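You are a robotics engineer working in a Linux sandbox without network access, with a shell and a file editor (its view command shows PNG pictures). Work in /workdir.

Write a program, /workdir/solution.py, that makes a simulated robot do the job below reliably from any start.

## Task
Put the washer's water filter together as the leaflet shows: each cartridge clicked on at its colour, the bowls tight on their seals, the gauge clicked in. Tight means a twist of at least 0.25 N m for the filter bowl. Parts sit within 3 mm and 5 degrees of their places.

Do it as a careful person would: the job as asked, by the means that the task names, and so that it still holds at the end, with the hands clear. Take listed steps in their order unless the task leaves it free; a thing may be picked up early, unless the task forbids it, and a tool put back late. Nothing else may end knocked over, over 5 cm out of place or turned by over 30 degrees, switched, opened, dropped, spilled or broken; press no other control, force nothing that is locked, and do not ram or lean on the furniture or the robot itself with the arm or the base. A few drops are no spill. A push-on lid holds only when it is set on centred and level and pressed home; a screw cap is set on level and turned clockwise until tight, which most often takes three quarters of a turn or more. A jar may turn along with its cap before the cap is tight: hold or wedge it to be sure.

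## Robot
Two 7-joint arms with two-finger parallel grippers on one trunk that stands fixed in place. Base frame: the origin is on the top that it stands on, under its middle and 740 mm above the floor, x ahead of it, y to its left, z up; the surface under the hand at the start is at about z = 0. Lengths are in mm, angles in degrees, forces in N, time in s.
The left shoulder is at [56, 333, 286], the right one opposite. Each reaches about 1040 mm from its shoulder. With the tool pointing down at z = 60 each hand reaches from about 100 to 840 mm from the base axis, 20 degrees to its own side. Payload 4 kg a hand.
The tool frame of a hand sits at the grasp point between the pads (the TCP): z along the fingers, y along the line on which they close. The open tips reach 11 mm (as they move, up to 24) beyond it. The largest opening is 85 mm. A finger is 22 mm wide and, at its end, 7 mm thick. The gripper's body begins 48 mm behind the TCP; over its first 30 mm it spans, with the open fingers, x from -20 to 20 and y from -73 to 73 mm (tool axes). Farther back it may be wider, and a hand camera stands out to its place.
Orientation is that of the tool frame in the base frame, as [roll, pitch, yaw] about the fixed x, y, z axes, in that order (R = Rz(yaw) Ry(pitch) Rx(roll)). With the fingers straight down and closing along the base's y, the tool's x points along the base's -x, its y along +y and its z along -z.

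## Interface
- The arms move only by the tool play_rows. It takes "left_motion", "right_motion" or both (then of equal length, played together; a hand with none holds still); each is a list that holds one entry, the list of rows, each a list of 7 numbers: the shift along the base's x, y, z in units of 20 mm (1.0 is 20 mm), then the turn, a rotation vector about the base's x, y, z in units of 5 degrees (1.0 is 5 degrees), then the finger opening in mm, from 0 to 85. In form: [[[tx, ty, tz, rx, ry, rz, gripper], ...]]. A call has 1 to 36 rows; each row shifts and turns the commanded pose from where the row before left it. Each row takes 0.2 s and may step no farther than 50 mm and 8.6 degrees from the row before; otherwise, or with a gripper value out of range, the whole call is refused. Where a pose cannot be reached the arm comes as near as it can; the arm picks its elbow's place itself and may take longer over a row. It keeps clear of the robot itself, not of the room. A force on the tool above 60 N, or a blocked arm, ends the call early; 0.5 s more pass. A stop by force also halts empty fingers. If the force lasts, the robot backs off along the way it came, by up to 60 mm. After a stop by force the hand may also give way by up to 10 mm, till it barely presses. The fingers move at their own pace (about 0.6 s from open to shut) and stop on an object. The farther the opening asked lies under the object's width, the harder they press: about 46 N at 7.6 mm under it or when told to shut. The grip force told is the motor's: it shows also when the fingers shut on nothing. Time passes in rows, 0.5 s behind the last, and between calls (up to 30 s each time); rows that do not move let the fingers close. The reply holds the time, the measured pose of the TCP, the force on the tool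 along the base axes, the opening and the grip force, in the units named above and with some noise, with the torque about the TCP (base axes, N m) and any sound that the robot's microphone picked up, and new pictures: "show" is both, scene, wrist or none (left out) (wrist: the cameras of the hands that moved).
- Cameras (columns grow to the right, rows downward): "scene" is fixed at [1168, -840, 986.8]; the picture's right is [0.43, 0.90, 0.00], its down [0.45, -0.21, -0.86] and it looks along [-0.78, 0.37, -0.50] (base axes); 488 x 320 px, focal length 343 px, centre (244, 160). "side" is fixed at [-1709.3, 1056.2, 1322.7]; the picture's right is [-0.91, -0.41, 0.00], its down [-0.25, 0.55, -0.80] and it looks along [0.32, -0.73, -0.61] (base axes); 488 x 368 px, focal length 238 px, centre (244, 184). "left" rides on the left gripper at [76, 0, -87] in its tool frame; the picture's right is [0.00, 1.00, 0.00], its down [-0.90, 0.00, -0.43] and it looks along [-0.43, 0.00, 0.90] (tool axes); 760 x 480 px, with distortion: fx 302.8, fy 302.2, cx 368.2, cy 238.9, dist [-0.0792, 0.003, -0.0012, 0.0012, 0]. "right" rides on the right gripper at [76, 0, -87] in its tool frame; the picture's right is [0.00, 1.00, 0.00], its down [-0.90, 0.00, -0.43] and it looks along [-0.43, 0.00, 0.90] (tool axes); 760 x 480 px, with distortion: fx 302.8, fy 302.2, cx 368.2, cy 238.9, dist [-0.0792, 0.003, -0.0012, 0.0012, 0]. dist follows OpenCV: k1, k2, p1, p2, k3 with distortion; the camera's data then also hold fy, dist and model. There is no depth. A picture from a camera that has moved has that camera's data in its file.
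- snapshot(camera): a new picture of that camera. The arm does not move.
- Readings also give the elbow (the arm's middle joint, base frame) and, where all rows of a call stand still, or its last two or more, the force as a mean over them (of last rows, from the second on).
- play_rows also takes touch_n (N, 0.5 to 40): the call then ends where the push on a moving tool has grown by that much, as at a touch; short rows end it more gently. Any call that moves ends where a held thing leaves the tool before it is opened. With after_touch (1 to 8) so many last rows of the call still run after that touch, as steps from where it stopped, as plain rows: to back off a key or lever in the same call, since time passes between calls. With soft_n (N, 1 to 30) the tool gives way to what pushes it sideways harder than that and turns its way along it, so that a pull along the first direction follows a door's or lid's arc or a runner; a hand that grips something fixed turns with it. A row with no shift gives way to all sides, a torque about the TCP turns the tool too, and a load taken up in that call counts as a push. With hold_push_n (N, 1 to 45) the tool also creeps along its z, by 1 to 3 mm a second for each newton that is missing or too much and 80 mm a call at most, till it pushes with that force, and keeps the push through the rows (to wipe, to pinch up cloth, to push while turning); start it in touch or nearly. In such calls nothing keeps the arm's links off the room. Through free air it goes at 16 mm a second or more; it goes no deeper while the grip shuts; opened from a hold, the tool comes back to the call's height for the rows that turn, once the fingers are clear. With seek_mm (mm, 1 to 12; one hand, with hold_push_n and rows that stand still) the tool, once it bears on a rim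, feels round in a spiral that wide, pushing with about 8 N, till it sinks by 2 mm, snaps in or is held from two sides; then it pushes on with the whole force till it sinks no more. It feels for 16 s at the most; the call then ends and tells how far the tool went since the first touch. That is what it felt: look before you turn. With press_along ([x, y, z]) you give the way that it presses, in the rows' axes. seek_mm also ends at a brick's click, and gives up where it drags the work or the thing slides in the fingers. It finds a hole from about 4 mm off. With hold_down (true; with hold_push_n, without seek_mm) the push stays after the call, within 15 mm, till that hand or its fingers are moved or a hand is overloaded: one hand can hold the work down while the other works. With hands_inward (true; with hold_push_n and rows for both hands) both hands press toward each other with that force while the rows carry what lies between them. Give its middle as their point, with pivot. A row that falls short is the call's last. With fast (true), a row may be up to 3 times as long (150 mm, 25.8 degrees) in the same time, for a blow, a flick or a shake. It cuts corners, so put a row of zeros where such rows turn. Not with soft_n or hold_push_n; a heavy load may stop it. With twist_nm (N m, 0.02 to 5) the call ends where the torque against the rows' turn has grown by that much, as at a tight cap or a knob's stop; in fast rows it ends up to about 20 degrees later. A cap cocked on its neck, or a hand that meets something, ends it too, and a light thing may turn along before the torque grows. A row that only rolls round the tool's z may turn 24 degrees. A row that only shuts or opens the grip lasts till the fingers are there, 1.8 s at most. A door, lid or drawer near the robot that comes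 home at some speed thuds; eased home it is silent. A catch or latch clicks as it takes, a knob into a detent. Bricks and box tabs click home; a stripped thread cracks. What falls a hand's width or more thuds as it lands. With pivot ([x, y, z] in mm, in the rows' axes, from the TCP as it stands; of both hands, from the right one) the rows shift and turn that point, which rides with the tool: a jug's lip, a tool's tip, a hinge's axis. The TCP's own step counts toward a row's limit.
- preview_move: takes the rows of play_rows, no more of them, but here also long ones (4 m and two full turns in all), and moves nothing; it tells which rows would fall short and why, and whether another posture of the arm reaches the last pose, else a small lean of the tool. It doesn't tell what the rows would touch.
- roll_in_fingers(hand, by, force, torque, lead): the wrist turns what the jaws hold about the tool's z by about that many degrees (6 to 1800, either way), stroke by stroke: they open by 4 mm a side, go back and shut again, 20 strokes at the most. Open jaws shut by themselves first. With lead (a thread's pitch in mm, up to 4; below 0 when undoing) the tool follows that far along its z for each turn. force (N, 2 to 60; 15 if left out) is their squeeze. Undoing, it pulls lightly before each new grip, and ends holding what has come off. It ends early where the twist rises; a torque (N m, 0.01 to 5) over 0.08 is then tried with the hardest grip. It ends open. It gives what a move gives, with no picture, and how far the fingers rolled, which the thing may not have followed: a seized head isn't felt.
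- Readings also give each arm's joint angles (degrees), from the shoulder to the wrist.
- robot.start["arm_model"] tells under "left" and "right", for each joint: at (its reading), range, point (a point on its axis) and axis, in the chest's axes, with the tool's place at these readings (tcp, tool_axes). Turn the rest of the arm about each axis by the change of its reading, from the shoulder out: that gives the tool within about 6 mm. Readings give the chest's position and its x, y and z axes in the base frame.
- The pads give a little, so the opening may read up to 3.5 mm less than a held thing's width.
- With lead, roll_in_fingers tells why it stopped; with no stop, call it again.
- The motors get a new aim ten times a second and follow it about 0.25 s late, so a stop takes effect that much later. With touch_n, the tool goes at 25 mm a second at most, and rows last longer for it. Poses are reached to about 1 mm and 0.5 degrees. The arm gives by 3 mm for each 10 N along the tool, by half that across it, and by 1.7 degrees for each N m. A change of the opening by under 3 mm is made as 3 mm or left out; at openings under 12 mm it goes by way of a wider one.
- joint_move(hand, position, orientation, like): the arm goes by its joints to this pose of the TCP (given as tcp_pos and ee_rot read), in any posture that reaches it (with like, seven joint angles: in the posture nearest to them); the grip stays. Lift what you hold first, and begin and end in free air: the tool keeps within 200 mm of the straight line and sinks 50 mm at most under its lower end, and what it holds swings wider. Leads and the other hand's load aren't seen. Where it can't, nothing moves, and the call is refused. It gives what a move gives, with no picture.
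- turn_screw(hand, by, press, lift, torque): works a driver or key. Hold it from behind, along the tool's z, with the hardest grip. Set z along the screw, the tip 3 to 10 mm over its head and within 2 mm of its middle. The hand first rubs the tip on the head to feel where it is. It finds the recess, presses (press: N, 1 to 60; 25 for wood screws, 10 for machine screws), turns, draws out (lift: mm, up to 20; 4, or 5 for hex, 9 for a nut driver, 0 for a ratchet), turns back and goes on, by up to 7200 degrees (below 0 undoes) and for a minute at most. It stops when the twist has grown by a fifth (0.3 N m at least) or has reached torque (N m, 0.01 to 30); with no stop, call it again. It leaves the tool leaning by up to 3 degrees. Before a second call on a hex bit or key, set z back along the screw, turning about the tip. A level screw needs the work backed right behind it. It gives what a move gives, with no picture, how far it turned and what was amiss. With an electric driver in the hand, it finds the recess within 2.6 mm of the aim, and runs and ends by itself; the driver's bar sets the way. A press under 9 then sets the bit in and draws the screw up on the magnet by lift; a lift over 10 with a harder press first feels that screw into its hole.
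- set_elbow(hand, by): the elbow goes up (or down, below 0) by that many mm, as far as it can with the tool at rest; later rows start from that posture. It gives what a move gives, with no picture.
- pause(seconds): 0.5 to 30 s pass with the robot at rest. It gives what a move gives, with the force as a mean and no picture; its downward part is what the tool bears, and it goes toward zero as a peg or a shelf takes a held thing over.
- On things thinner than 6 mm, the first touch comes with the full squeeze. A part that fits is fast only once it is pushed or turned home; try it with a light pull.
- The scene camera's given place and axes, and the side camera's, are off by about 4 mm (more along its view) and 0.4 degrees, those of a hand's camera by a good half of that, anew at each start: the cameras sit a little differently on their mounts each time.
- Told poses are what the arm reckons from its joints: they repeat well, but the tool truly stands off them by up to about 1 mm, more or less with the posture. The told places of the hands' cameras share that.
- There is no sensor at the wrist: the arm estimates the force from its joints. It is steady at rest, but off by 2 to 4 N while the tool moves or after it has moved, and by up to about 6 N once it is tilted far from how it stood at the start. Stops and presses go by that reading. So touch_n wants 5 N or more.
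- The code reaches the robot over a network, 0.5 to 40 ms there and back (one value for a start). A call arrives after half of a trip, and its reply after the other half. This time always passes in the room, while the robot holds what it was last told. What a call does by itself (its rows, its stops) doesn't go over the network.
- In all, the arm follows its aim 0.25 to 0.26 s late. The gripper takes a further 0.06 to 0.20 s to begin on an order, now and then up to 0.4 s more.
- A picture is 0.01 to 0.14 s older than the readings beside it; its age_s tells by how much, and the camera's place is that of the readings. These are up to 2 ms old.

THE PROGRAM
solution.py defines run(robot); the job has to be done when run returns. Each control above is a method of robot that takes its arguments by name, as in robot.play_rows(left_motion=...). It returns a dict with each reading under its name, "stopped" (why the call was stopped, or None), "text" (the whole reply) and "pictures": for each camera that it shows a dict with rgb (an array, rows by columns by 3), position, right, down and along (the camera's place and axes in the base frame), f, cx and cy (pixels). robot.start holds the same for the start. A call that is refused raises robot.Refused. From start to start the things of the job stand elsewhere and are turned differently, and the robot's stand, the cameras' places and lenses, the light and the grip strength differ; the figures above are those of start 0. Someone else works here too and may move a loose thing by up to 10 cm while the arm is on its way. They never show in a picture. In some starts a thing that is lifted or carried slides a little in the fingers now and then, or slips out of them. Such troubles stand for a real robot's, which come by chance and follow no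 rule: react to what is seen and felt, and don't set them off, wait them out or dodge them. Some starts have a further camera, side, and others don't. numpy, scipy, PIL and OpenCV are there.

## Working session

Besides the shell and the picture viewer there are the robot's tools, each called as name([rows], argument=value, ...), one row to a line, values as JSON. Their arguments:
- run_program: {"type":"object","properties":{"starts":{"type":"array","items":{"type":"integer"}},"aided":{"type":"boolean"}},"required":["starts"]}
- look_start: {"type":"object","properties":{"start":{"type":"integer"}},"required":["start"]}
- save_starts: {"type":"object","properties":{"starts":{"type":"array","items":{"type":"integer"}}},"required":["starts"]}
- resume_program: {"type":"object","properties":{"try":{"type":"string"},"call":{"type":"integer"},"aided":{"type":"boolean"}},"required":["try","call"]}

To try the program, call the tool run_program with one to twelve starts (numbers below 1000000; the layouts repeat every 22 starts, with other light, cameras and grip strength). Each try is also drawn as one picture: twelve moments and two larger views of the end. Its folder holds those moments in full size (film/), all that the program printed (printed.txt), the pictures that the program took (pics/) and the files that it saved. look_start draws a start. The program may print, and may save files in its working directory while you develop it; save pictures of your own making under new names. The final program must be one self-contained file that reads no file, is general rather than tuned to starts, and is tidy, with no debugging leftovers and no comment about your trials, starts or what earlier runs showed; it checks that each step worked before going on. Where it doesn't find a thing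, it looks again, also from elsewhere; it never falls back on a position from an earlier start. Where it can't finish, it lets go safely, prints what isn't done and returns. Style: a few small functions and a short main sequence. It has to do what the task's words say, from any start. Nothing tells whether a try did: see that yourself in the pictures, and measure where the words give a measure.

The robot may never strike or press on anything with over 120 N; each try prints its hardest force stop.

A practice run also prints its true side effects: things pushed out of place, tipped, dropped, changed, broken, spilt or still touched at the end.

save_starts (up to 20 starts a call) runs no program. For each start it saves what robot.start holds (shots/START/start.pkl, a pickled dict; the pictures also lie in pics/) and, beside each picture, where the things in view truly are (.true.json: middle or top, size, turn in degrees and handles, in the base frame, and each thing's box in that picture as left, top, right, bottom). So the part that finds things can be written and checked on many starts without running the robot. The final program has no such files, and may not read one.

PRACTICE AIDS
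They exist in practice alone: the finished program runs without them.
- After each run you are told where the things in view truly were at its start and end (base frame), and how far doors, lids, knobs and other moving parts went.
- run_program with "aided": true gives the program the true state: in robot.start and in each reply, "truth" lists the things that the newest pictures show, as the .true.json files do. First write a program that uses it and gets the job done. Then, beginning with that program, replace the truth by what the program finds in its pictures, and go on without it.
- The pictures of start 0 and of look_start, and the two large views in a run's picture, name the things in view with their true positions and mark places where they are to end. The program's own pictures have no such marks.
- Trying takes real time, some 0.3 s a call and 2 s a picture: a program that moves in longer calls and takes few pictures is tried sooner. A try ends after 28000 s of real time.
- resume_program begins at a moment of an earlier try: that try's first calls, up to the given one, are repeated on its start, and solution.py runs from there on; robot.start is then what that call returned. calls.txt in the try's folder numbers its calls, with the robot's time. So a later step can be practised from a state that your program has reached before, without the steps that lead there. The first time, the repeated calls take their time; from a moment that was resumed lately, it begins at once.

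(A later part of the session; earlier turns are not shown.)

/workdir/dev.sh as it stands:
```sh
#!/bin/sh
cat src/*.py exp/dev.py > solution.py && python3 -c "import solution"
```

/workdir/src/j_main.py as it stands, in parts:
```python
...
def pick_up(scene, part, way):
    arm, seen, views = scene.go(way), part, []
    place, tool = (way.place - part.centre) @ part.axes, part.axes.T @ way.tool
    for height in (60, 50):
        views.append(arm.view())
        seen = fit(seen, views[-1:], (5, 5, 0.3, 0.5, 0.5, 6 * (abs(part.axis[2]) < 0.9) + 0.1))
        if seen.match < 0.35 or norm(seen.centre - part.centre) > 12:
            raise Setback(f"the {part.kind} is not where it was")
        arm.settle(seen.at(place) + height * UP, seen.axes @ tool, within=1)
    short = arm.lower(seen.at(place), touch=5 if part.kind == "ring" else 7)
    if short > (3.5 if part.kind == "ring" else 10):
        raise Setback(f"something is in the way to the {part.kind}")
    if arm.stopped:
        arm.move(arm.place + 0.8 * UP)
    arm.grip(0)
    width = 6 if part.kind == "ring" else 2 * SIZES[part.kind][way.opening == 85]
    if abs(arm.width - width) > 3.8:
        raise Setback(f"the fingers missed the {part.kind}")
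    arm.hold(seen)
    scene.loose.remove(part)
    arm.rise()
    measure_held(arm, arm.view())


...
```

```bash
cd /workdir && cut -c1-200 runs/016_start0/printed.txt | head -150
```

```text
== clear_hands t0
  #1 jm r t2 p[98.4, -182.3, 201.2] F[1.3, 0.2, 1.6] Tz0.01 w85.2/0.1 q[24, 51, -31, 112, -6, 91, 160] dq3 
  #2 jm r t4 p[287.3, -237.7, 176.4] F[1.0, 2.3, 0.8] Tz0.14 w85.2/0.1 q[2, 31, -13, 107, -4, 79, 138] dq2 
  #3 jm r t6 p[399.5, -469.9, 269.8] F[0.0, 1.7, -0.9] Tz-0.07 w85.2/0.1 q[-22, 10, 2, 102, -1, 68, 113] dq1 
  #4 jm l t9 p[300.1, 400.6, 250.0] F[1.3, -0.3, 0.1] Tz-0.04 w85.2/0.1 q[-76, 55, -121, 120, 45, 94, 124] dq0 
  #5 snap left
  #6 jm l t12 p[289.7, 230.4, 249.5] F[3.2, 1.0, 0.4] Tz0.04 w85.2/0.1 q[-36, 54, -120, 120, 44, 93, 85] dq0 
  #7 snap left
  #8 jm l t14 p[216.7, 278.4, 244.5] F[0.9, 0.0, 1.5] Tz0.05 w85.2/0.0 q[-58, 42, -127, 130, 32, 83, 59] dq1 
  #9 jm l t19 p[272.6, 149.3, 340.3] F[1.5, 1.8, -0.9] Tz-0.27 w85.2/0.0 q[-81, 5, -151, 112, 32, 78, 150] dq11 
  #10 jm l t21 p[233.7, 117.0, 274.8] F[0.0, 0.9, 0.4] Tz-0.1 w85.2/0.1 q[-75, -6, -129, 110, 7, 73, 149] dq2 
  #11 jm l t23 p[250.3, 49.4, 249.7] F[0.4, 0.7, 1.0] Tz-0.09 w85.2/0.1 q[-74, -18, -112, 108, -18, 67, 148] dq0 
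  #12 snap left
  #13 jm l t32 p[370.1, 49.9, 280.3] F[-0.7, 1.0, -0.1] Tz0.06 w85.2/0.0 q[-94, -33, -103, 90, -33, 82, -7] dq1 
  #14 snap left
  #15 jm l t35 p[349.7, 229.9, 249.5] F[0.4, -0.3, 1.1] Tz-0.03 w85.2/0.0 q[-99, -40, -74, 112, -39, 83, 35] dq1 
  #16 snap left
  #17 jm l t38 p[349.8, 400.4, 250.2] F[0.9, -1.5, 0.1] Tz0.0 w85.2/0.1 q[-135, -50, -65, 114, -44, 93, 79] dq3 
  #18 snap left
  #19 jm l t40 p[214.0, 263.1, 194.4] F[1.0, 1.2, 1.0] Tz0.05 w85.2/0.1 q[-118, -58, -69, 126, -33, 100, 98] dq4 
  #20 jm l t42 p[236.8, 356.4, 268.5] F[0.0, 0.2, -0.8] Tz-0.05 w85.2/0.1 q[-108, -50, -31, 131, -32, 88, 92] dq5 
  #21 jm l t45 p[188.0, 439.0, 339.0] F[0.7, 0.6, -0.2] Tz-0.08 w85.2/0.1 q[-103, -47, 9, 136, -32, 81, 93] dq5 
  #22 jm l t47 p[-14.5, 594.9, 463.8] F[2.2, -0.1, -0.3] Tz0.08 w85.2/0.1 q[-105, -24, 10, 102, -10, 76, 104] dq6 
  #23 jm l t49 p[-40.2, 639.6, 269.1] F[0.8, 0.8, 0.1] Tz0.13 w85.2/0.1 q[-103, 5, 6, 109, -1, 66, 109] dq6 
  #24 jm r t62 p[290.0, -479.9, 249.7] F[-0.2, 1.1, 1.3] Tz0.11 w85.2/0.1 q[-25, -1, 8, 119, 0, 62, -147] dq7 
  #25 snap right
  #26 jm r t65 p[306.4, -393.2, 306.0] F[0.2, 0.7, 0.5] Tz0.08 w85.2/0.0 q[-58, -13, -30, 116, -12, 70, -148] dq0 
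  #27 jm r t67 p[319.9, -300.4, 279.9] F[0.3, 0.8, 0.7] Tz-0.06 w85.2/0.0 q[-93, -27, -68, 114, -25, 77, -146] dq1 
  #28 snap right
  #29 jm r t75 p[298.6, -227.8, 292.4] F[0.4, 0.8, 0.3] Tz-0.05 w85.2/0.1 q[-51, -4, -70, 110, -2, 74, -17] dq5 
  #30 jm r t82 p[290.2, -110.1, 279.7] F[-1.1, 0.9, 1.0] Tz-0.11 w85.2/0.1 q[-20, 17, -79, 106, 18, 71, 116] dq0 
  #31 snap right
  #32 jm r t91 p[369.8, -110.2, 279.8] F[0.8, 1.1, 0.5] Tz0.19 w85.2/0.0 q[-7, 19, -56, 98, 17, 72, -53] dq1 
  #33 snap right
  #34 jm r t93 p[393.8, -207.1, 279.9] F[0.3, 1.9, 1.1] Tz-0.07 w85.2/0.0 q[-29, 17, -62, 101, 16, 71, -38] dq2 
  #35 jm r t95 p[389.6, -300.3, 280.4] F[0.5, 0.3, 0.6] Tz-0.14 w85.2/0.1 q[-53, 16, -71, 105, 16, 70, -22] dq3 
  #36 snap right
  #37 jm r t97 p[389.7, -480.1, 280.1] F[-1.1, 0.9, 1.7] Tz-0.05 w85.2/0.1 q[-71, 18, -60, 100, 16, 71, 7] dq2 
  #38 snap right
== survey 28s [np.float64(-684.0), np.float64(512.0)] 
   > head m0.83 at[196.8 -89.7  30. ] tilt0.0 err[-0.2  0.3  0. ] truetilt0 
   > ring m0.98 at[253.8 263.8  18.3] tilt0.6 err[-0.2  0.8 -0.7] truetilt0 
   > ring m0.97 at[252.9 191.7  18.3] tilt0.1 err[-0.1  0.7 -0.7] truetilt0 
   > ring m0.96 at[252.3 119.6  18.4] tilt0.4 err[-0.7  0.6 -0.6] truetilt0 
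   > sediment m0.81 at[377.4 186.6  24.2] tilt90.1 err[0.4 0.6 0.2] truetilt90 
   > carbon m0.93 at[394.7 331.8  15.1] tilt89.1 err[-0.3  0.8 -0.9] truetilt90 
   > resin m0.89 at[342.5 123.   45.6] tilt0.7 err[-0.5  1.  -1.4] truetilt0 
   > bowl m0.77 at[ 315.2 -429.4   34.8] tilt89.6 err[ 1.2 -0.4 -0.2] truetilt90 
   > bowl m0.80 at[ 227.3 -399.2   33.7] tilt92.4 err[-0.7 -0.2 -1.3] truetilt90 
   > bowl m0.78 at[ 300.  -307.9   35.5] tilt89.4 err[-2.   0.1  0.5] truetilt90 
   > gauge m0.80 at[ 209.4 -285.3   24.7] tilt4.3 err[-0.6 -0.3 -0.3] truetilt0
== pick_up t97 ring right cost5 open16 tilt0 place[270.2 101.4  40.4]
  #39 rows[0.0, 0.0, 0.0]r0o16 r t127 p[389.6, -480.0, 280.1] F[-1.1, 0.7, 1.4] Tz-0.05 w16.0/0.0  
  #40 jm r t130 p[461.9, -304.1, 245.7] F[0.1, 0.6, 0.2] Tz-0.11 w16.0/0.0 q[-37, 27, -59, 98, 24, 69, -13] dq1 
  #41 jm r t132 p[429.6, -86.3, 201.7] F[0.9, 1.6, 1.6] Tz0.09 w16.0/0.0 q[-2, 36, -56, 95, 32, 67, -32] dq2 
  #42 jm r t134 p[269.8, 101.7, 149.6] F[0.7, 1.1, -0.2] Tz0.04 w16.0/0.0 q[32, 45, -56, 92, 40, 65, -53] dq3 
  #43 snap right
   > pick_up ring m1.00 at[252.4 119.8  18.4] tilt0.4 err[-0.6  0.8 -0.6] truetilt0 moved [0.1 0.2 0. ]
  #44 rows[0.5, -0.0, -49.2]r0o16 r t135 p[270.5, 101.5, 100.7] F[-0.1, 0.5, 0.9] Tz0.02 w16.0/0.1  
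  #45 snap right
   > pick_up ring m1.00 at[252.6 119.2  18.4] tilt0.3 err[-0.4  0.2 -0.6] truetilt0 moved [ 0.2 -0.6  0.1]
  #46 rows[0.0, -0.4, -10.3]r1o16 r t136 p[270.8, 100.5, 91.3] F[0.0, -0.1, 0.4] Tz0.22 w16.0/0.0  
  #47 rows[-0.3, 0.6, -0.9]r0o16 r t136 p[270.4, 101.9, 90.1] F[0.5, 0.4, 0.7] Tz0.17 w16.0/0.1  
  #48 rows[0.1, -0.8, -49.7]r0o16 touc5 r t139 p[270.8, 100.9, 41.3] F[1.1, 0.3, 3.5] Tz0.0 w15.6/0.0  
  #49 rows[0.0, 0.0, 0.0]r0o0 r t140 p[270.0, 101.6, 41.2] F[0.0, 1.1, 3.0] Tz0.0 w5.6/44.4  
  #50 rows[0.0, 0.0, 108.4]r0o0 r t142 p[270.7, 100.3, 148.8] F[0.2, 1.9, 1.9] Tz-0.12 w5.6/44.1  
  #51 snap right
   > held ring m0.99 at[255.5 117.6 128. ] tilt1.7 err[1.5 0.6 1. ] truetilt0 in tool [  1.3 -23.   20.7] [0.03, -0.01, -1.0]
== set_on t142 ring
  #52 jm r t148 p[184.8, 16.2, 197.7] F[0.5, 0.9, 0.6] Tz-0.24 w5.6/44.3 q[20, 35, -73, 108, 35, 65, 45] dq1 
  #53 snap right
   > held ring m1.00 at[171.6  -3.2 177.4] tilt1.6 err[-1.4  1.8  1.4] truetilt2 in tool [  1.7 -23.1  20.7] [0.02, 0.01, -1.0]
   > measure_head head m0.86 at[196.7 -89.8  30. ] tilt0.0 err[-0.3  0.2  0. ] truetilt0 moved [-0.1 -0.  -0. ]
  #54 rows[-0.2, -0.3, 0.0]r2o0 r t148 p[184.4, 15.9, 197.6] F[0.4, 0.5, 0.4] Tz-0.11 w5.6/44.0  
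  #55 rows[0.2, 0.0, -104.6]r0o0 touc7 r t153 p[184.4, 16.0, 92.5] F[0.5, 1.2, 1.0] Tz-0.13 w5.6/43.8  
  #56 snap right
   > held ring m1.00 at[172.1  -3.5  71. ] tilt0.4 err[-0.9  1.5  1. ] truetilt0 in tool [  1.5 -23.1  21.4] [0.01, 0.01, -1.0]
   > measure_head head m0.72 at[196.6 -89.   30. ] tilt0.0 err[-0.4  1.   0. ] truetilt0 moved [-0.1  0.8  0. ]
  #57 rows[-0.4, 0.8, 0.0]r0o0 r t154 p[183.9, 17.1, 92.4] F[-0.5, 1.0, 1.4] Tz-0.18 w5.6/43.4  
  #58 rows[0.1, -0.3, -14.3]r0o0 touc7 r t155 p[183.8, 17.0, 78.0] F[-1.2, 0.2, 1.9] Tz-0.1 w5.6/43.8  
  #59 rows[0.0, 0.0, 0.0]r0o14 r t156 p[183.8, 16.7, 78.5] F[-1.7, 1.1, 1.4] Tz0.0 w14.0/0.0  
  #60 rows[0.0, 0.0, 119.2]r0o14 r t158 p[183.7, 16.4, 197.7] F[0.6, 0.3, -0.1] Tz-0.04 w14.0/0.1  
  #61 snap right
   > measure_head head m0.95 at[196.4 -89.6  30. ] tilt0.0 err[-0.6  0.4  0. ] truetilt0 moved [-0.2 -0.6 -0. ]
   > rests_on_seat ring m0.81 at[171.1  -2.2  45.2] tilt2.3 err[-1.9  0.8  7.2] truetilt0 moved [-0.7  0.8  7.2]
== pick_up t158 ring right cost3 open16 tilt0 place[278.4 191.7  40.4]
  #62 rows[0.0, 0.0, 0.0]r0o16 r t159 p[183.5, 16.8, 197.5] F[0.3, 0.4, -0.2] Tz0.15 w16.8/0.0  
  #63 jm r t162 p[278.2, 191.7, 150.2] F[-0.1, 1.8, 0.9] Tz0.12 w16.8/0.1 q[44, 52, -49, 72, 38, 73, -3] dq2 
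  #64 snap right
   > pick_up ring m1.00 at[253.  191.7  18.3] tilt0.1 err[-0.   0.7 -0.7] truetilt0 moved [ 0. -0. -0.]
  #65 rows[0.2, 0.0, -49.8]r0o16 r t163 p[278.2, 192.5, 100.1] F[1.4, 1.3, 1.0] Tz-0.06 w16.8/0.1  
  #66 snap right
   > pick_up ring m1.00 at[253.4 191.8  18.3] tilt0.2 err[ 0.4  0.8 -0.7] truetilt0 moved [0.4 0.1 0. ]
  #67 rows[0.6, -0.6, -9.7]r1o16 r t164 p[279.4, 191.5, 90.9] F[-0.2, 0.8, 1.4] Tz0.01 w16.8/0.0  
  #68 rows[-0.6, 0.4, -50.5]r0o16 touc5 r t166 p[278.4, 190.9, 41.2] F[-0.5, -0.6, 4.4] Tz0.04 w16.8/0.1  
  #69 rows[0.0, 0.0, 0.0]r0o0 r t168 p[278.0, 191.2, 41.1] F[-1.6, 0.1, 4.7] Tz0.06 w6.0/44.5  
  #70 rows[0.0, 0.0, 109.1]r0o0 r t169 p[278.1, 191.2, 149.9] F[0.2, 0.7, 1.2] Tz-0.19 w6.0/43.7  
  #71 snap right
   > held ring m0.95 at[253.2 190.9 126.6] tilt2.3 err[-0.8 -0.1 -1.4] truetilt0 in tool [ -0.1 -25.   23.2] [0.03, 0.03, -1.0]
== set_on t169 ring
  #72 jm r t174 p[226.7, -49.2, 201.4] F[0.0, 0.2, 0.4] Tz-0.01 w6.0/44.2 q[0, 33, -82, 116, 35, 62, 69] dq0 
  #73 snap right
   > held ring m1.00 at[219.4 -71.7 179. ] tilt1.2 err[-0.6  1.3  0. ] truetilt2 in tool [  1.4 -24.1  21.9] [0.01, 0.02, -1.0]
   > measure_head head m0.96 at[196.5 -89.8  30. ] tilt0.0 err[-0.5  0.2  0. ] truetilt0 moved [ 0.  -0.2 -0. ]
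  #74 rows[0.8, -1.1, 0.0]r1o0 r t174 p[226.9, -49.7, 201.3] F[-0.1, 0.7, 1.0] Tz-0.08 w6.0/44.3  
  #75 rows[0.6, -0.6, 0.1]r0o0 r t175 p[228.0, -50.3, 201.4] F[-0.2, 0.7, 1.2] Tz-0.03 w6.0/44.3  
  #76 rows[-0.5, -0.0, -108.3]r0o0 touc7 r t180 p[228.2, -50.7, 93.3] F[-0.4, 1.5, 0.7] Tz-0.05 w6.0/44.7  
  #77 snap right
   > held ring m1.00 at[221.4 -73.1  71.4] tilt0.6 err[-1.6  0.9  0.4] truetilt1 in tool [  1.3 -24.   21.3] [0.02, 0.02, -1.0]
   > measure_head head m0.97 at[196.3 -89.4  30. ] tilt0.0 err[-0.7  0.6  0. ] truetilt0 moved [-0.1  0.4  0. ]
  #78 rows[-0.8, 0.7, 0.0]r1o0 r t181 p[227.3, -50.1, 93.4] F[-0.4, 1.5, -0.2] Tz-0.01 w6.0/44.2  
  #79 rows[0.1, 0.1, -15.2]r0o0 touc7 r t182 p[226.7, -50.2, 78.6] F[-1.0, 1.8, 1.2] Tz0.01 w6.0/44.3  
  #80 rows[0.0, 0.0, 0.0]r0o14 r t183 p[226.8, -50.1, 78.6] F[-1.2, 1.5, 0.9] Tz0.09 w14.0/0.1  
  #81 rows[0.0, 0.0, 122.8]r0o14 r t185 p[227.0, -50.4, 201.3] F[1.4, 1.1, 1.3] Tz-0.07 w14.0/0.1  
  #82 snap right
   > measure_head head m0.99 at[196.2 -89.4  30. ] tilt0.0 err[-0.8  0.6  0. ] truetilt0 moved [-0.1 -0.   0. ]
   > rests_on_seat ring m0.77 at[219.5 -72.   44.3] tilt2.4 err[-1.5  1.   6.3] truetilt0 moved [-0.8  0.5  6.3]
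== pick_up t185 ring right cost4 open16 tilt1 place[271.8 245.5  40.2]
  #83 rows[0.0, 0.0, 0.0]r0o16 r t186 p[226.7, -50.3, 201.2] F[1.3, 1.2, 1.0] Tz-0.07 w16.8/0.0  
  #84 jm r t190 p[267.6, 112.0, 202.8] F[-1.4, 0.0, 1.0] Tz0.14 w16.8/0.0 q[26, 43, -64, 88, 37, 69, 12] dq0 
  #85 jm r t193 p[272.0, 245.4, 150.1] F[1.0, 1.1, 0.6] Tz-0.01 w16.8/0.0 q[52, 56, -45, 61, 37, 76, -46] dq4 
  #86 snap right
   > pick_up ring m0.98 at[254.1 263.3  18.3] tilt0.6 err[ 0.1  0.3 -0.7] truetilt0 moved [ 0.2 -0.5 -0. ]
  #87 rows[0.0, -0.3, -49.9]r0o16 r t194 p[271.3, 245.0, 100.0] F[0.3, 2.0, 1.0] Tz-0.08 w16.8/0.1  
  #88 snap right
   > pick_up ring m1.00 at[254.  263.4  18.4] tilt0.4 err[-0.   0.4 -0.6] truetilt0 moved [-0.1  0.1  0.1]
  #89 rows[0.7, 0.2, -9.7]r0o16 r t195 p[272.6, 245.0, 90.3] F[0.3, 0.9, 0.0] Tz-0.04 w16.8/0.0  
  #90 rows[-0.6, 0.2, -50.0]r0o16 touc5 r t198 p[271.3, 245.4, 41.4] F[-0.3, -0.2, 2.8] Tz0.03 w16.8/0.2  
  #91 rows[0.0, 0.0, 0.0]r0o0 r t199 p[271.4, 245.4, 41.6] F[0.5, -0.2, 2.7] Tz0.17 w5.6/44.6  
  #92 rows[0.0, 0.0, 108.5]r0o0 r t200 p[271.6, 245.4, 150.0] F[0.2, 1.9, 0.7] Tz0.03 w5.6/44.2  
  #93 snap right
   > held ring m1.00 at[255.6 262.7 127.9] tilt1.0 err[0.6 0.7 0.9] truetilt0 in tool [  0.8 -23.4  22.2] [0.01, 0.01, -1.0]
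== set_on t200 ring
  #94 jm r t204 p[326.9, 69.0, 216.8] F[-0.2, 0.9, 0.2] Tz-0.08 w5.6/44.1 q[21, 36, -53, 90, 27, 65, 14] dq0 
  #95 jm r t208 p[285.9, -126.4, 200.0] F[0.4, 1.3, 1.8] Tz-0.01 w5.6/43.9 q[-10, 16, -62, 119, 17, 53, 74] dq0 
  #96 snap right
   > held ring m1.00 at[ 268.6 -141.4  177.7] tilt1.3 err[-0.4  1.6  0.7] truetilt1 in tool [  1.4 -23.1  22.1] [0.03, 0.0, -1.0]
   > measure_head head m0.95 at[196.6 -89.1  30. ] tilt0.0 err[-0.4  0.9  0. ] truetilt0 moved [ 0.4  0.3 -0. ]
  #97 rows[1.5, -0.6, 0.0]r1o0 r t209 p[287.6, -126.9, 200.3] F[1.1, 1.3, 1.3] Tz0.13 w5.6/43.6  
  #98 rows[-0.2, -0.1, -107.2]r0o0 touc7 r t214 p[287.2, -127.1, 92.1] F[-0.5, 2.4, 0.7] Tz0.1 w5.6/43.7  
  #99 snap right
   > held ring m1.00 at[ 269.5 -141.6   70.6] tilt2.1 err[-0.5  1.4  1.6] truetilt1 in tool [  1.7 -23.   21.4] [0.02, -0.03, -1.0]
   > measure_head head m0.91 at[196.7 -88.9  30. ] tilt0.0 err[-0.3  1.1  0. ] truetilt0 moved [ 0.1  0.3 -0. ]
  #100 rows[0.7, 0.8, 0.0]r2o0 r t214 p[288.4, -126.1, 92.0] F[0.3, 1.6, 1.3] Tz0.13 w5.6/44.3  
  #101 rows[-0.5, -0.2, -13.7]r0o0 touc7 r t216 p[287.8, -126.7, 78.2] F[0.2, 1.9, 0.7] Tz0.18 w5.6/43.6  
  #102 rows[0.0, 0.0, 0.0]r0o14 r t217 p[287.7, -126.8, 78.3] F[0.3, 1.7, 0.6] Tz0.17 w14.0/0.1  
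  #103 rows[0.0, 0.0, 121.7]r0o14 r t218 p[287.7, -126.7, 200.4] F[1.0, -0.2, 1.3] Tz0.14 w14.0/0.0  
  #104 snap right
   > measure_head head m0.97 at[196.7 -89.5  30. ] tilt0.0 err[-0.3  0.5  0. ] truetilt0 moved [-0.1 -0.6 -0. ]
   > rests_on_seat ring m0.93 at[ 269.4 -141.7   44.6] tilt3.0 err[-1.6  1.3  6.6] truetilt0 moved [-0.3  0.4  6.6]
```

```bash
cd /workdir && sed -i 's/2 \* SIZES\[part.kind\]\[way.opening == 85\]/2 * SIZES[part.kind][int(way.opening == 85)]/' src/j_main.py && ./dev.sh
```

```text
(no output)
```

run_program(starts=[0], aided=true)

```text
start 0: the program ran to its end; ended at 2051 s after 863 calls; force stops 0; side effects: none; picture: runs/017_start0/film.png
truly, at the start (base frame, mm): filter head middle [197.0, -90.0, 30.0], turned -55.0 degrees; seal ring middle [254.0, 263.0, 19.0], turned -91.0 degrees; seal ring middle [253.0, 191.0, 19.0], turned -91.0 degrees; seal ring middle [253.0, 119.0, 19.0], turned -91.0 degrees; sediment cartridge middle [377.0, 186.0, 24.0], turned 144.0 degrees; filter bowl middle [302.0, -308.0, 35.0], turned 163.0 degrees; carbon cartridge middle [395.0, 331.0, 16.0], turned 86.0 degrees; filter bowl middle [314.0, -429.0, 35.0], turned 26.0 degrees; resin cartridge middle [343.0, 122.0, 47.0], turned -91.0 degrees; filter bowl middle [228.0, -399.0, 35.0], turned -113.0 degrees; pressure gauge middle [210.0, -285.0, 25.0], turned 88.0 degrees; filter leaflet middle [562.0, 5.0, 133.0], turned -92.0 degrees; seal board middle [298.0, 191.0, 9.0], turned -91.0 degrees
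truly, at the end (base frame, mm): filter head middle [200.0, -91.0, 30.0], turned -55.0 degrees; seal ring middle [274.0, -143.0, 38.0], turned 11.0 degrees; sediment cartridge middle [176.0, -4.0, 75.0], turned 20.0 degrees; filter bowl middle [176.0, -4.0, 85.0], turned 27.0 degrees; carbon cartridge middle [224.0, -74.0, 75.0], turned -56.0 degrees; filter bowl middle [224.0, -74.0, 85.0], turned -28.0 degrees; resin cartridge middle [273.0, -143.0, 75.0], turned 43.0 degrees; filter bowl middle [273.0, -143.0, 94.0], turned 83.0 degrees; pressure gauge middle [210.0, -285.0, 25.0], turned 88.0 degrees; iron heat dial middle [145.0, 734.0, 218.0], turned to 0.0 degrees (shut 0.0, open 270.0); iron middle [140.0, 720.0, 215.0], turned 70.0 degrees; handkerchief middle [-250.0, 720.0, 140.0], its own corners [[-113.0, 597.0, 140.0], [-127.0, 857.0, 140.0], [-387.0, 843.0, 140.0], [-373.0, 583.0, 140.0]], 100% lying open; blue shorts middle [539.0, -449.0, 33.0], its own corners (two of the hem, then the upper outer ends) [[493.0, -439.0, 1.0], [502.0, -569.0, 1.0], [607.0, -567.0, 6.0], [632.0, -419.0, 2.0]], the middle of its top edge [559.0, -525.0, 1.0], 18% lying open; ironing board middle [-250.0, 720.0, -301.0], turned 180.0 degrees; bowl board middle [280.0, -370.0, 11.0], turned -89.0 degrees
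truly, parts that move: iron heat dial turns from 0 (shut) to 270 (open) degrees: 0 at the start, 0 to 0 on the way, 0 at the end
5 
  #837 snap left
  #838 jm l t1983 p[344.7, 162.9, 232.3] F[-0.4, 0.5, -0.2] Tz0.05 w85.2/0.0 q[-97, -33, -96, 106, -30, 77, 16] dq0 
  #839 jm l t1985 p[334.7, 238.1, 249.6] F[-1.1, 0.7, 0.3] Tz0.04 w85.2/0.1 q[-96, -39, -72, 115, -37, 82, 22] dq2 
  #840 snap left
  #841 jm l t1987 p[389.2, 343.8, 249.5] F[-0.9, 0.7, 0.3] Tz-0.03 w85.2/0.1 q[-123, -40, -78, 109, -40, 83, 30] dq1 
  #842 snap left
  #843 jm l t1990 p[215.0, 341.9, 255.9] F[-0.3, 1.3, 0.9] Tz-0.01 w85.2/0.0 q[-93, -47, -46, 128, -22, 82, 18] dq3 
  #844 jm l t1992 p[158.2, 479.7, 308.1] F[0.9, 0.2, 0.4] Tz-0.05 w85.2/0.0 q[-95, -30, -10, 127, -17, 73, 51] dq5 
  #845 jm l t1994 p[42.5, 440.3, 314.9] F[-0.4, 1.8, 0.4] Tz0.03 w85.2/0.1 q[-112, -4, -2, 117, -4, 96, 50] dq5 
  #846 jm l t1998 p[-40.5, 640.4, 269.6] F[-0.2, 1.1, -0.3] Tz0.07 w85.2/0.1 q[-108, 5, 1, 108, 0, 66, 108] dq0 
  #847 jm r t2002 p[354.2, -482.5, 244.4] F[1.5, 1.0, 0.6] Tz-0.02 w85.2/0.0 q[-52, 16, -36, 104, 14, 72, -75] dq3 
  #848 jm r t2006 p[332.7, -506.0, 280.0] F[0.8, 0.5, 0.2] Tz-0.09 w85.2/0.0 q[-32, 4, 1, 107, 0, 68, -142] dq0 
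  #849 snap right
  #850 jm r t2008 p[324.8, -418.0, 329.6] F[0.6, -0.2, 0.8] Tz-0.05 w85.2/0.2 q[-66, -10, -33, 110, -12, 73, -144] dq2 
  #851 jm r t2010 p[329.3, -338.8, 279.8] F[0.9, -0.2, -0.1] Tz0.11 w85.2/0.0 q[-104, -27, -70, 114, -26, 78, -143] dq1 
  #852 snap right
  #853 jm r t2016 p[315.4, -268.2, 293.8] F[0.7, 0.0, -0.1] Tz-0.06 w85.2/0.1 q[-67, -10, -68, 112, -9, 73, -53] dq2 
  #854 jm r t2021 p[311.4, -185.0, 283.2] F[1.5, 0.1, 0.6] Tz-0.18 w85.2/0.0 q[-33, 4, -66, 110, 5, 70, 41] dq1 
  #855 jm r t2027 p[273.7, -68.0, 250.2] F[1.7, 0.1, 0.1] Tz-0.04 w85.2/0.0 q[-2, 19, -67, 108, 20, 66, 134] dq0 
  #856 snap right
  #857 jm r t2038 p[394.8, -145.3, 280.1] F[0.8, 1.1, 1.7] Tz0.02 w85.2/0.1 q[-12, 20, -55, 97, 17, 72, -76] dq1 
  #858 snap right
  #859 jm r t2042 p[414.2, -339.5, 280.1] F[1.1, 1.3, 0.8] Tz-0.17 w85.2/0.0 q[-53, 19, -67, 101, 18, 72, -11] dq1 
  #860 snap right
  #861 jm r t2044 p[393.5, -429.5, 279.9] F[1.7, 0.7, 0.3] Tz-0.14 w85.2/0.0 q[-70, 19, -69, 102, 18, 72, 14] dq0 
  #862 snap right
== survey 6s [np.float64(-684.0), np.float64(512.0)] 
   > head m0.89 at[200.9 -89.9  30. ] tilt0.0 err[0.9 1.1 0. ] truetilt0
Setback: the head was not found
== withdraw t2044
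== clear_hands t2044
== clear_hands t2044
  #863 jm r t2051 p[400.1, -470.2, 270.2] F[1.0, 0.2, 0.8] Tz-0.21 w85.2/0.2 q[-67, 19, -58, 101, 17, 70, 5] dq2 
Not done: bowl, gauge
END t 2051.4
```

```bash
cd /workdir && sed -n '/vote sediment/,$p' runs/017_start0/printed.txt | cut -c1-230 | head -150
```

```text
   > vote sediment -0.96
   > vote carbon -0.28
   > vote resin 0.15
== pick_up t222 resin right cost4 open46 tilt16 place[342.3 122.5  67.6]
  #108 rows[0.0, 0.0, 0.0]r0o46 r t232 p[283.8, -121.9, 200.9] F[0.2, 2.7, 0.3] Tz-0.16 w46.0/0.0  
  #109 jm r t238 p[342.3, 122.6, 177.4] F[-0.8, 2.4, 0.1] Tz-0.3 w46.0/0.1 q[18, 43, -62, 96, 46, 51, -18] dq3 
  #110 snap right
   > pick_up resin m1.00 at[341.4 123.6  45.6] tilt0.3 err[-0.6 -0.4 -1.4] truetilt0 moved [-0.8  0.8 -0. ]
  #111 rows[-0.8, 1.0, -49.8]r1o46 r t239 p[341.5, 123.8, 127.3] F[-0.1, 1.5, 0.2] Tz-0.03 w46.0/0.0  
  #112 snap right
   > pick_up resin m1.00 at[341.3 123.2  45.6] tilt0.5 err[-0.7 -0.8 -1.4] truetilt0 moved [-0.2 -0.4 -0. ]
  #113 rows[-0.0, -0.5, -9.7]r1o46 r t240 p[341.2, 122.7, 117.9] F[0.3, 2.4, 0.3] Tz-0.02 w46.0/0.0  
  #114 rows[0.3, 0.6, -50.3]r0o46 touc7 r t242 p[341.4, 124.3, 67.5] F[0.0, 1.9, 1.0] Tz-0.2 w46.0/0.1  
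  #115 rows[0.0, 0.0, 0.0]r0o0 r t244 p[341.5, 124.2, 67.6] F[0.0, 1.9, 1.1] Tz-0.17 w32.0/46.0  
  #116 rows[0.0, 0.0, 109.8]r0o0 r t245 p[341.2, 123.5, 177.8] F[0.3, 2.5, -0.6] Tz0.01 w32.0/45.5  
  #117 snap right
   > held resin m1.00 at[341.1 123.7 156.9] tilt2.2 err[ 0.1  0.7 -0.1] truetilt0 in tool [-5.3 -0.  20.2] [0.3, -0.01, -0.96]
== set_on t245 resin
  #118 jm r t254 p[270.3, -142.0, 209.6] F[0.7, 2.1, 0.0] Tz0.04 w32.0/45.5 q[-10, 36, -73, 108, 24, 77, 135] dq0 
  #119 snap right
   > held resin m1.00 at[ 269.  -141.7  189. ] tilt0.9 err[-1.   0.3  0. ] truetilt2 in tool [-5.1  0.9 20. ] [0.28, -0.01, -0.96]
   > measure_head head m0.93 at[196.2 -89.9  30. ] tilt0.0 err[-0.8  0.1  0. ] truetilt0 moved [-0.6  0.1  0. ]
  #120 rows[0.2, -0.3, 0.0]r1o0 r t255 p[270.7, -142.4, 209.6] F[1.0, 1.2, -0.3] Tz-0.09 w32.0/45.0  
  #121 rows[-0.2, 0.1, -71.0]r0o0 touc7 r t258 p[270.7, -142.5, 139.5] F[0.1, 2.0, 1.5] Tz0.04 w32.0/44.8  
  #122 snap right
   > held resin m1.00 at[ 269.  -142.8  119.1] tilt1.1 err[-2.   0.2  0.1] truetilt2 in tool [-4.3  0.8 20. ] [0.27, -0.01, -0.96]
   > measure_head head m0.96 at[196.4 -90.2  30. ] tilt0.0 err[-0.6 -0.2  0. ] truetilt0 moved [ 0.2 -0.4  0. ]
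  #123 rows[0.3, 0.0, 0.0]r1o0 r t259 p[270.7, -142.5, 139.7] F[0.8, 1.6, 0.8] Tz0.07 w32.0/45.6  
  #124 rows[0.3, 0.0, -16.3]r0o0 touc7 r t260 p[270.7, -141.9, 123.0] F[0.4, 0.1, -0.5] Tz0.0 w32.0/45.4  
  #125 rows[0.0, 0.0, 0.0]r0o0 hold25 seek5 r t265 p[270.4, -141.8, 101.8] F[-0.2, -0.6, 0.9] Tz0.01 w32.0/45.5   it sank and bears again, or is held from two sides; the com the right tool went since the first touch: [-0.1, 0.3, -
  #126 rows[0.0, 0.0, 0.0]r0o42 r t266 p[270.4, -141.8, 101.8] F[0.2, -0.4, 1.1] Tz0.0 w42.4/0.1  
  #127 rows[0.0, 0.0, 107.8]r0o42 r t268 p[270.5, -142.2, 210.3] F[0.5, 1.6, 1.0] Tz0.0 w42.4/0.1  
== press_home t268 resin
  #128 rows[0.0, 0.0, 0.0]r0o0 r t269 p[270.3, -142.0, 210.6] F[0.5, 1.6, 1.3] Tz0.01 w0.0/35.5  
  #129 jm r t271 p[269.9, -142.8, 247.7] F[0.7, 1.0, 0.9] Tz-0.15 w0.0/35.9 q[-29, 29, -97, 116, 30, 71, 145] dq1 
  #130 snap right
   > measure_head head m0.88 at[196.3 -90.1  30. ] tilt0.0 err[-0.7 -0.1  0. ] truetilt0 moved [-0.2  0.2  0. ]
   > rests_on_seat resin m0.90 at[ 268.6 -143.    85.5] tilt0.6 err[-2.4 -1.   4.5] truetilt1 moved [-1.  -0.7  5.5]
  #131 rows[-0.3, 0.5, -79.6]r0o0 r t272 p[268.7, -142.4, 168.4] F[-0.3, 1.9, 0.4] Tz0.01 w0.0/35.2  
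  #132 rows[0.9, 0.1, -30.3]r0o0 touc7 r t274 p[269.7, -141.9, 144.6] F[-0.7, 1.1, 2.4] Tz0.01 w0.0/35.5   the force on the tool changed by as much as was asked; the 
  #133 rows[0.0, 0.0, 0.0]r0o0 hold45 r t276 p[269.1, -142.0, 137.8] F[-4.5, -6.4, 47.0] Tz-0.14 w0.0/36.1   heard: snap
  #134 rows[0.0, 0.0, 109.9]r0o0 r t278 p[269.6, -142.1, 233.0] F[-1.5, 1.3, 0.3] Tz-0.04 w0.0/35.6  
  #135 rows[-0.5, 0.1, 14.7]r0o0 r t278 p[269.4, -142.0, 247.9] F[0.9, 1.9, -0.5] Tz-0.17 w0.0/35.5  
== pick_up t278 sediment right cost8 open46 tilt34 place[359.7 162.3  36. ]
  #136 rows[0.0, 0.0, 0.0]r0o46 r t285 p[269.4, -142.0, 247.9] F[0.6, 2.3, -0.1] Tz-0.08 w46.4/0.1  
  #137 jm r t291 p[374.4, -20.4, 206.1] F[-0.1, 1.5, 0.6] Tz-0.18 w46.4/0.1 q[-6, 41, -84, 114, 63, 61, 32] dq2 
  #138 jm r t298 p[359.2, 162.1, 145.7] F[-0.9, 1.2, 0.7] Tz-0.1 w46.4/0.0 q[18, 55, -73, 111, 98, 54, -83] dq2 
  #139 snap right
   > pick_up sediment m1.00 at[377.2 186.9  24.4] tilt89.5 err[ 0.2 -0.1  0.4] truetilt90 moved [0.  0.3 0.1]
  #140 rows[0.4, 0.6, -49.6]r0o46 r t299 p[359.4, 162.7, 96.1] F[-1.3, 1.4, -0.8] Tz-0.15 w46.4/0.1  
  #141 snap right
   > pick_up sediment m1.00 at[377.2 187.   24.6] tilt89.7 err[ 0.2 -0.   0.6] truetilt90 moved [-0.   0.1  0.2]
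  #142 rows[0.1, 0.1, -9.8]r0o46 r t299 p[360.3, 163.7, 86.6] F[-1.1, 2.0, 0.5] Tz-0.19 w46.4/0.1  
  #143 rows[-0.8, -0.9, -0.3]r0o46 r t300 p[359.2, 161.9, 86.2] F[-0.9, 2.2, -0.1] Tz-0.24 w46.4/0.0  
  #144 rows[0.3, 0.9, -49.9]r0o46 touc7 r t303 p[359.6, 163.2, 36.4] F[-0.3, 1.4, 0.7] Tz-0.33 w46.4/0.1  
  #145 rows[0.0, 0.0, 0.0]r0o0 r t304 p[359.1, 163.0, 36.1] F[0.2, 2.7, 1.2] Tz-0.18 w32.4/45.8  
  #146 rows[0.0, 0.0, 109.6]r0o0 r t305 p[359.8, 163.4, 146.4] F[0.5, 2.9, -0.8] Tz-0.21 w32.4/45.9  
  #147 snap right
   > held sediment m0.98 at[378.3 188.2 133.3] tilt92.4 err[ 0.3  0.2 -1.7] truetilt90 in tool [17.8  0.2 28.5] [-0.84, -0.0, -0.54]
== set_on t305 sediment
  #148 jm r t308 p[222.8, 162.8, 273.6] F[-0.2, 2.5, -0.4] Tz-0.2 w32.4/45.4 q[19, 50, -90, 91, 52, 69, -83] dq3 
  #149 jm r t311 p[30.3, 47.7, 526.3] F[1.5, 2.9, 1.1] Tz0.03 w32.4/45.9 q[19, 49, -112, 72, 8, 90, -82] dq4 
  #150 jm r t314 p[185.5, -4.7, 219.4] F[0.5, 2.8, 1.4] Tz0.05 w32.4/45.8 q[4, 62, -68, 93, 2, 80, -72] dq3 
  #151 snap right
   > held sediment m0.96 at[171.3  -3.8 188.4] tilt3.3 err[-0.7  0.2 -0.6] truetilt2 in tool [18.4 -0.1 28.7] [-0.87, -0.01, -0.49]
   > measure_head head m0.52 at[197.5 -90.3  30. ] tilt0.0 err[ 0.5 -0.3  0. ] truetilt0 moved [ 1.2 -0.3  0. ]
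  #152 rows[1.6, 0.0, 0.0]r3o0 r t315 p[187.1, -4.1, 219.4] F[0.5, 1.8, 1.0] Tz0.18 w32.4/46.1  
  #153 rows[-0.0, -0.6, -71.2]r0o0 touc7 r t318 p[186.6, -3.6, 148.4] F[0.9, 1.8, 2.0] Tz0.23 w32.4/46.2  
  #154 snap right
   > held sediment m0.93 at[170.1  -2.8 118.8] tilt0.3 err[-1.9  0.2 -1.2] truetilt6 in tool [17.7  0.1 28.9] [-0.87, -0.01, -0.49]
   > measure_head head m0.76 at[197.8 -89.4  30. ] tilt0.0 err[0.8 0.6 0. ] truetilt0 moved [ 1.5  0.7 -0. ]
  #155 rows[2.6, -0.3, 0.0]r0o0 r t319 p[190.4, -4.5, 148.4] F[0.4, 2.4, 0.6] Tz0.16 w32.4/45.8  
  #156 rows[-1.2, 0.6, 0.0]r0o0 r t320 p[188.6, -4.0, 148.4] F[0.5, 2.3, 0.3] Tz0.18 w32.4/46.1  
  #157 rows[0.6, 0.1, -15.9]r0o0 touc7 r t321 p[189.3, -4.2, 132.5] F[0.4, 2.5, -0.6] Tz0.06 w32.4/45.6  
  #158 rows[0.0, 0.0, 0.0]r0o0 hold25 seek5 r t327 p[189.9, -4.2, 113.1] F[1.1, 2.2, 2.3] Tz0.13 w32.4/45.7   it sank and bears again, or is held from two sides; the com the right tool went since the first touch: [-0.5, -0.1, -6.2
  #159 rows[0.0, 0.0, 0.0]r0o42 r t328 p[189.9, -4.2, 113.1] F[0.8, 2.5, 2.0] Tz0.17 w42.8/0.1  
  #160 rows[0.0, 0.0, 106.3]r0o42 r t330 p[190.1, -3.9, 219.9] F[1.9, 2.2, 0.3] Tz0.05 w42.8/0.1  
== press_home t330 sediment
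  #161 rows[0.0, 0.0, 0.0]r0o0 r t331 p[190.0, -3.9, 219.6] F[1.7, 2.0, 0.4] Tz0.05 w0.0/37.2  
  #162 jm r t334 p[172.3, -2.9, 248.7] F[0.5, 1.7, 1.1] Tz-0.14 w0.0/37.0 q[14, 42, -95, 107, 42, 80, -59] dq3 
  #163 snap right
   > measure_head head m0.87 at[196.7 -89.8  30. ] tilt0.0 err[-0.3  0.2  0. ] truetilt0 moved [-1.1 -0.5  0. ]
   > rests_on_seat sediment m0.86 at[175.6  -1.5  88.4] tilt3.0 err[0.6 2.5 4.4] truetilt4 moved [3.6 1.9 8.4]
Setback: the sediment is not on its seat
== clear_hands t334
  #164 rows[0.0, 0.0, 0.0]r0o10 r t335 p[172.9, -2.8, 248.1] F[0.4, 1.5, 1.4] Tz-0.06 w10.0/0.1  
  #165 jm r t338 p[373.8, -184.3, 247.0] F[0.2, 0.5, 1.2] Tz0.05 w10.0/0.0 q[-26, 29, -74, 104, 28, 74, -70] dq3 
  #166 jm r t341 p[399.4, -470.0, 269.9] F[-0.7, 1.9, 1.3] Tz-0.14 w10.0/0.1 q[-66, 18, -56, 101, 16, 69, -84] dq4 
  #167 jm l t346 p[20.7, 513.4, 388.7] F[0.0, 1.7, -0.9] Tz-0.08 w85.2/0.2 q[-121, -39, 3, 121, -13, 73, 19] dq2 
  #168 jm l t351 p[123.5, 470.9, 360.7] F[0.0, 0.2, 0.2] Tz0.07 w85.2/0.0 q[-145, -83, -1, 133, -29, 82, -64] dq0 
  #169 jm l t353 p[200.1, 464.9, 296.6] F[-1.0, 1.8, 1.2] Tz-0.19 w85.2/0.1 q[-135, -66, -27, 128, -33, 86, -70] dq2 
  #170 jm l t355 p[273.0, 382.0, 250.0] F[-0.4, 0.5, -0.6] Tz-0.03 w85.2/0.1 q[-128, -50, -51, 124, -37, 92, -73] dq1 
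  #171 snap left
  #172 jm l t357 p[296.4, 214.8, 249.8] F[0.1, 1.4, 0.2] Tz0.02 w85.2/0.1 q[-94, -52, -58, 119, -42, 94, -107] dq0 
  #173 snap left
  #174 jm l t365 p[266.6, 162.7, 234.8] F[0.0, 1.0, -0.6] Tz-0.01 w85.2/0.1 q[-79, -35, -82, 114, -30, 81, 26] dq0 
  #175 jm l t372 p[224.5, 47.2, 250.2] F[0.3, 1.6, 0.1] Tz0.07 w85.2/0.0 q[-66, -17, -107, 109, -18, 67, 158] dq0 
  #176 snap left
  #177 jm l t382 p[364.3, -2.7, 249.9] F[0.0, 0.3, 0.3] Tz-0.05 w85.2/0.1 q[-94, -37, -110, 88, -35, 80, -22] dq2 
  #178 snap left
  #179 jm l t386 p[382.5, 280.7, 249.5] F[1.4, 0.8, -0.3] Tz-0.14 w85.2/0.1 q[-112, -40, -78, 109, -39, 83, 44] dq2 
  #180 snap left
  #181 jm l t388 p[341.3, 344.3, 250.0] F[0.7, 1.4, -0.1] Tz-0.11 w85.2/0.1 q[-123, -50, -62, 116, -43, 92, 72] dq3 
  #182 snap left
  #183 jm l t391 p[149.2, 442.8, 236.6] F[1.0, 1.4, 0.3] Tz-0.07 w85.2/0.0 q[-121, -40, -33, 137, -21, 71, 66] dq4 
  #184 jm l t392 p[137.3, 467.5, 260.4] F[1.4, 0.0, -0.2] Tz-0.08 w85.2/0.1 q[-117, -34, -28, 133, -17, 70, 70] dq6 
  #185 jm l t393 p[100.7, 464.1, 237.8] F[0.9, 1.1, 1.4] Tz0.01 w85.2/0.1 q[-118, -21, -16, 135, -14, 68, 68] dq6 
  #186 jm l t396 p[32.6, 493.1, 260.3] F[1.5, 0.5, -1.2] Tz0.05 w85.2/0.1 q[-130, -9, 16, 132, -23, 75, 106] dq7 
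  #187 jm l t398 p[-40.1, 640.9, 269.9] F[0.0, -0.8, -1.6] Tz0.03 w85.2/0.0 q[-109, 5, 0, 108, 0, 66, 108] dq0 
  #188 rows[0.0, 0.0, 0.0]r0o85 r t400 p[399.4, -469.9, 269.9] F[-0.8, 2.0, 1.1] Tz-0.16 w85.2/0.0  
  #189 jm r t402 p[351.7, -495.0, 248.1] F[-0.1, 1.3, 0.9] Tz0.0 w85.2/0.0 q[-49, 11, -26, 107, 8, 66, -118] dq2 
  #190 jm r t404 p[309.7, -516.2, 250.0] F[0.3, 0.8, 1.4] Tz0.09 w85.2/0.0 q[-38, 4, -2, 113, 0, 62, -153] dq1 
  #191 snap right
  #192 jm r t407 p[275.5, -319.0, 279.8] F[0.4, 1.3, -0.3] Tz-0.06 w85.2/0.0 q[-55, -15, -43, 120, -11, 71, -143] dq0 
  #193 snap right
  #194 jm r t414 p[293.7, -214.1, 275.9] F[-0.1, 0.8, 0.2] Tz-0.09 w85.2/0.1 q[-24, 1, -53, 112, 4, 72, -21] dq5 
  #195 jm r t421 p[252.6, -59.8, 279.9] F[0.4, 1.7, 1.0] Tz-0.17 w85.2/0.1 q[-4, 18, -74, 105, 18, 72, 100] dq0 
  #196 snap right
  #197 jm r t428 p[369.7, -135.4, 280.4] F[-0.4, 1.8, 0.0] Tz-0.11 w85.2/0.1 q[-13, 18, -59, 100, 16, 72, -23] dq3 
  #198 snap right
  #199 jm r t430 p[362.8, -266.5, 280.0] F[-0.3, 1.3, 0.6] Tz-0.04 w85.2/0.1 q[-56, 14, -80, 108, 15, 70, -27] dq2 
  #200 snap right
  #201 jm r t434 p[373.5, -458.6, 280.2] F[0.4, 1.0, 0.5] Tz-0.15 w85.2/0.1 q[-77, 17, -69, 104, 16, 71, 22] dq2 
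  #202 snap right
   > rests_on_seat sediment m0.78 at[174.6  -3.6  84.1] tilt4.5 err[-0.4  0.4  0.1] truetilt4 moved [2.5 0.1 4.1]
== survey 23s [np.float64(-684.0), np.float64(512.0)] 
   > head m0.66 at[196.9 -90.2  30. ] tilt0.0 err[-0.1 -0.2 -0. ] truetilt0 
   > carbon m0.91 at[394.8 331.3  16. ] tilt88.7 err[-0.2  0.3 -0. ] truetilt90 
   > bowl m0.80 at[ 227.7 -399.5   33.8] tilt92.1 err[-0.3 -0.5 -1.2] truetilt90 
   > bowl m0.73 at[ 315.6 -429.2   35. ] tilt90.1 err[ 1.6 -0.2  0. ] truetilt90 
   > bowl m0.72 at[ 299.9 -307.4   35.8] tilt89.8 err[-2.1  0.6  0.8] truetilt90 
   > gauge m0.77 at[ 209.2 -285.5   24.7] tilt4.9 err[-0.8 -0.5 -0.3] truetilt0
== press_home t434 sediment
  #203 rows[0.0, 0.0, 0.0]r0o0 r t458 p[373.6, -458.6, 280.1] F[0.2, 1.0, 0.1] Tz-0.15 w0.0/37.2  
  #204 jm r t460 p[355.8, -189.7, 317.1] F[-0.6, -0.2, 0.1] Tz0.01 w0.0/36.8 q[-66, 2, -91, 105, 2, 68, 13] dq6 
  #205 jm r t462 p[171.8, -3.3, 247.7] F[0.1, 1.5, 1.1] Tz0.06 w0.0/37.0 q[-64, -16, -120, 107, -15, 66, 10] dq4 
  #206 snap right
   > measure_head head m0.92 at[196.6 -89.7  30. ] tilt0.0 err[-0.4  0.3 -0. ] truetilt0 moved [-0.3  0.5  0. ]
   > rests_on_seat sediment m0.88 at[175.8  -1.2  88.7] tilt3.2 err[0.8 2.8 4.7] truetilt4 moved [3.9 2.  8.7]
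Setback: the sediment is not on its seat
== clear_hands t462
  #207 rows[0.0, 0.0, 0.0]r0o10 r t463 p[172.0, -3.7, 248.1] F[-0.3, 1.5, 1.1] Tz0.05 w10.0/0.2  
  #208 jm r t466 p[367.6, -189.4, 325.2] F[-0.9, 0.7, 0.8] Tz0.05 w10.0/0.1 q[-68, 2, -93, 104, 2, 68, 6] dq2 
  #209 jm r t468 p[399.4, -470.6, 269.8] F[0.5, 0.2, 1.1] Tz-0.14 w10.0/0.0 q[-66, 19, -57, 101, 17, 70, 5] dq2 
  #210 jm l t471 p[-2.1, 524.5, 444.9] F[0.9, 1.6, -1.9] Tz-0.1 w85.2/0.1 q[-80, -40, 22, 110, 0, 78, 85] dq2 
  #211 jm l t477 p[196.2, 516.0, 424.5] F[0.8, 2.8, -0.9] Tz-0.22 w85.2/0.0 q[-88, -48, -10, 123, -18, 61, -3] dq1 
  #212 jm l t482 p[307.8, 484.8, 311.7] F[1.0, 1.2, -0.9] Tz0.02 w85.2/0.0 q[-99, -55, -42, 136, -39, 44, -87] dq0 
  #213 jm l t483 p[296.1, 461.9, 260.8] F[0.8, 2.2, -0.8] Tz-0.12 w85.2/0.1 q[-119, -53, -50, 128, -40, 68, -85] dq1 
  #214 jm l t485 p[297.9, 424.4, 249.4] F[0.6, 0.9, -0.2] Tz0.02 w85.2/0.1 q[-140, -51, -57, 120, -41, 93, -82] dq1 
  #215 snap left
```

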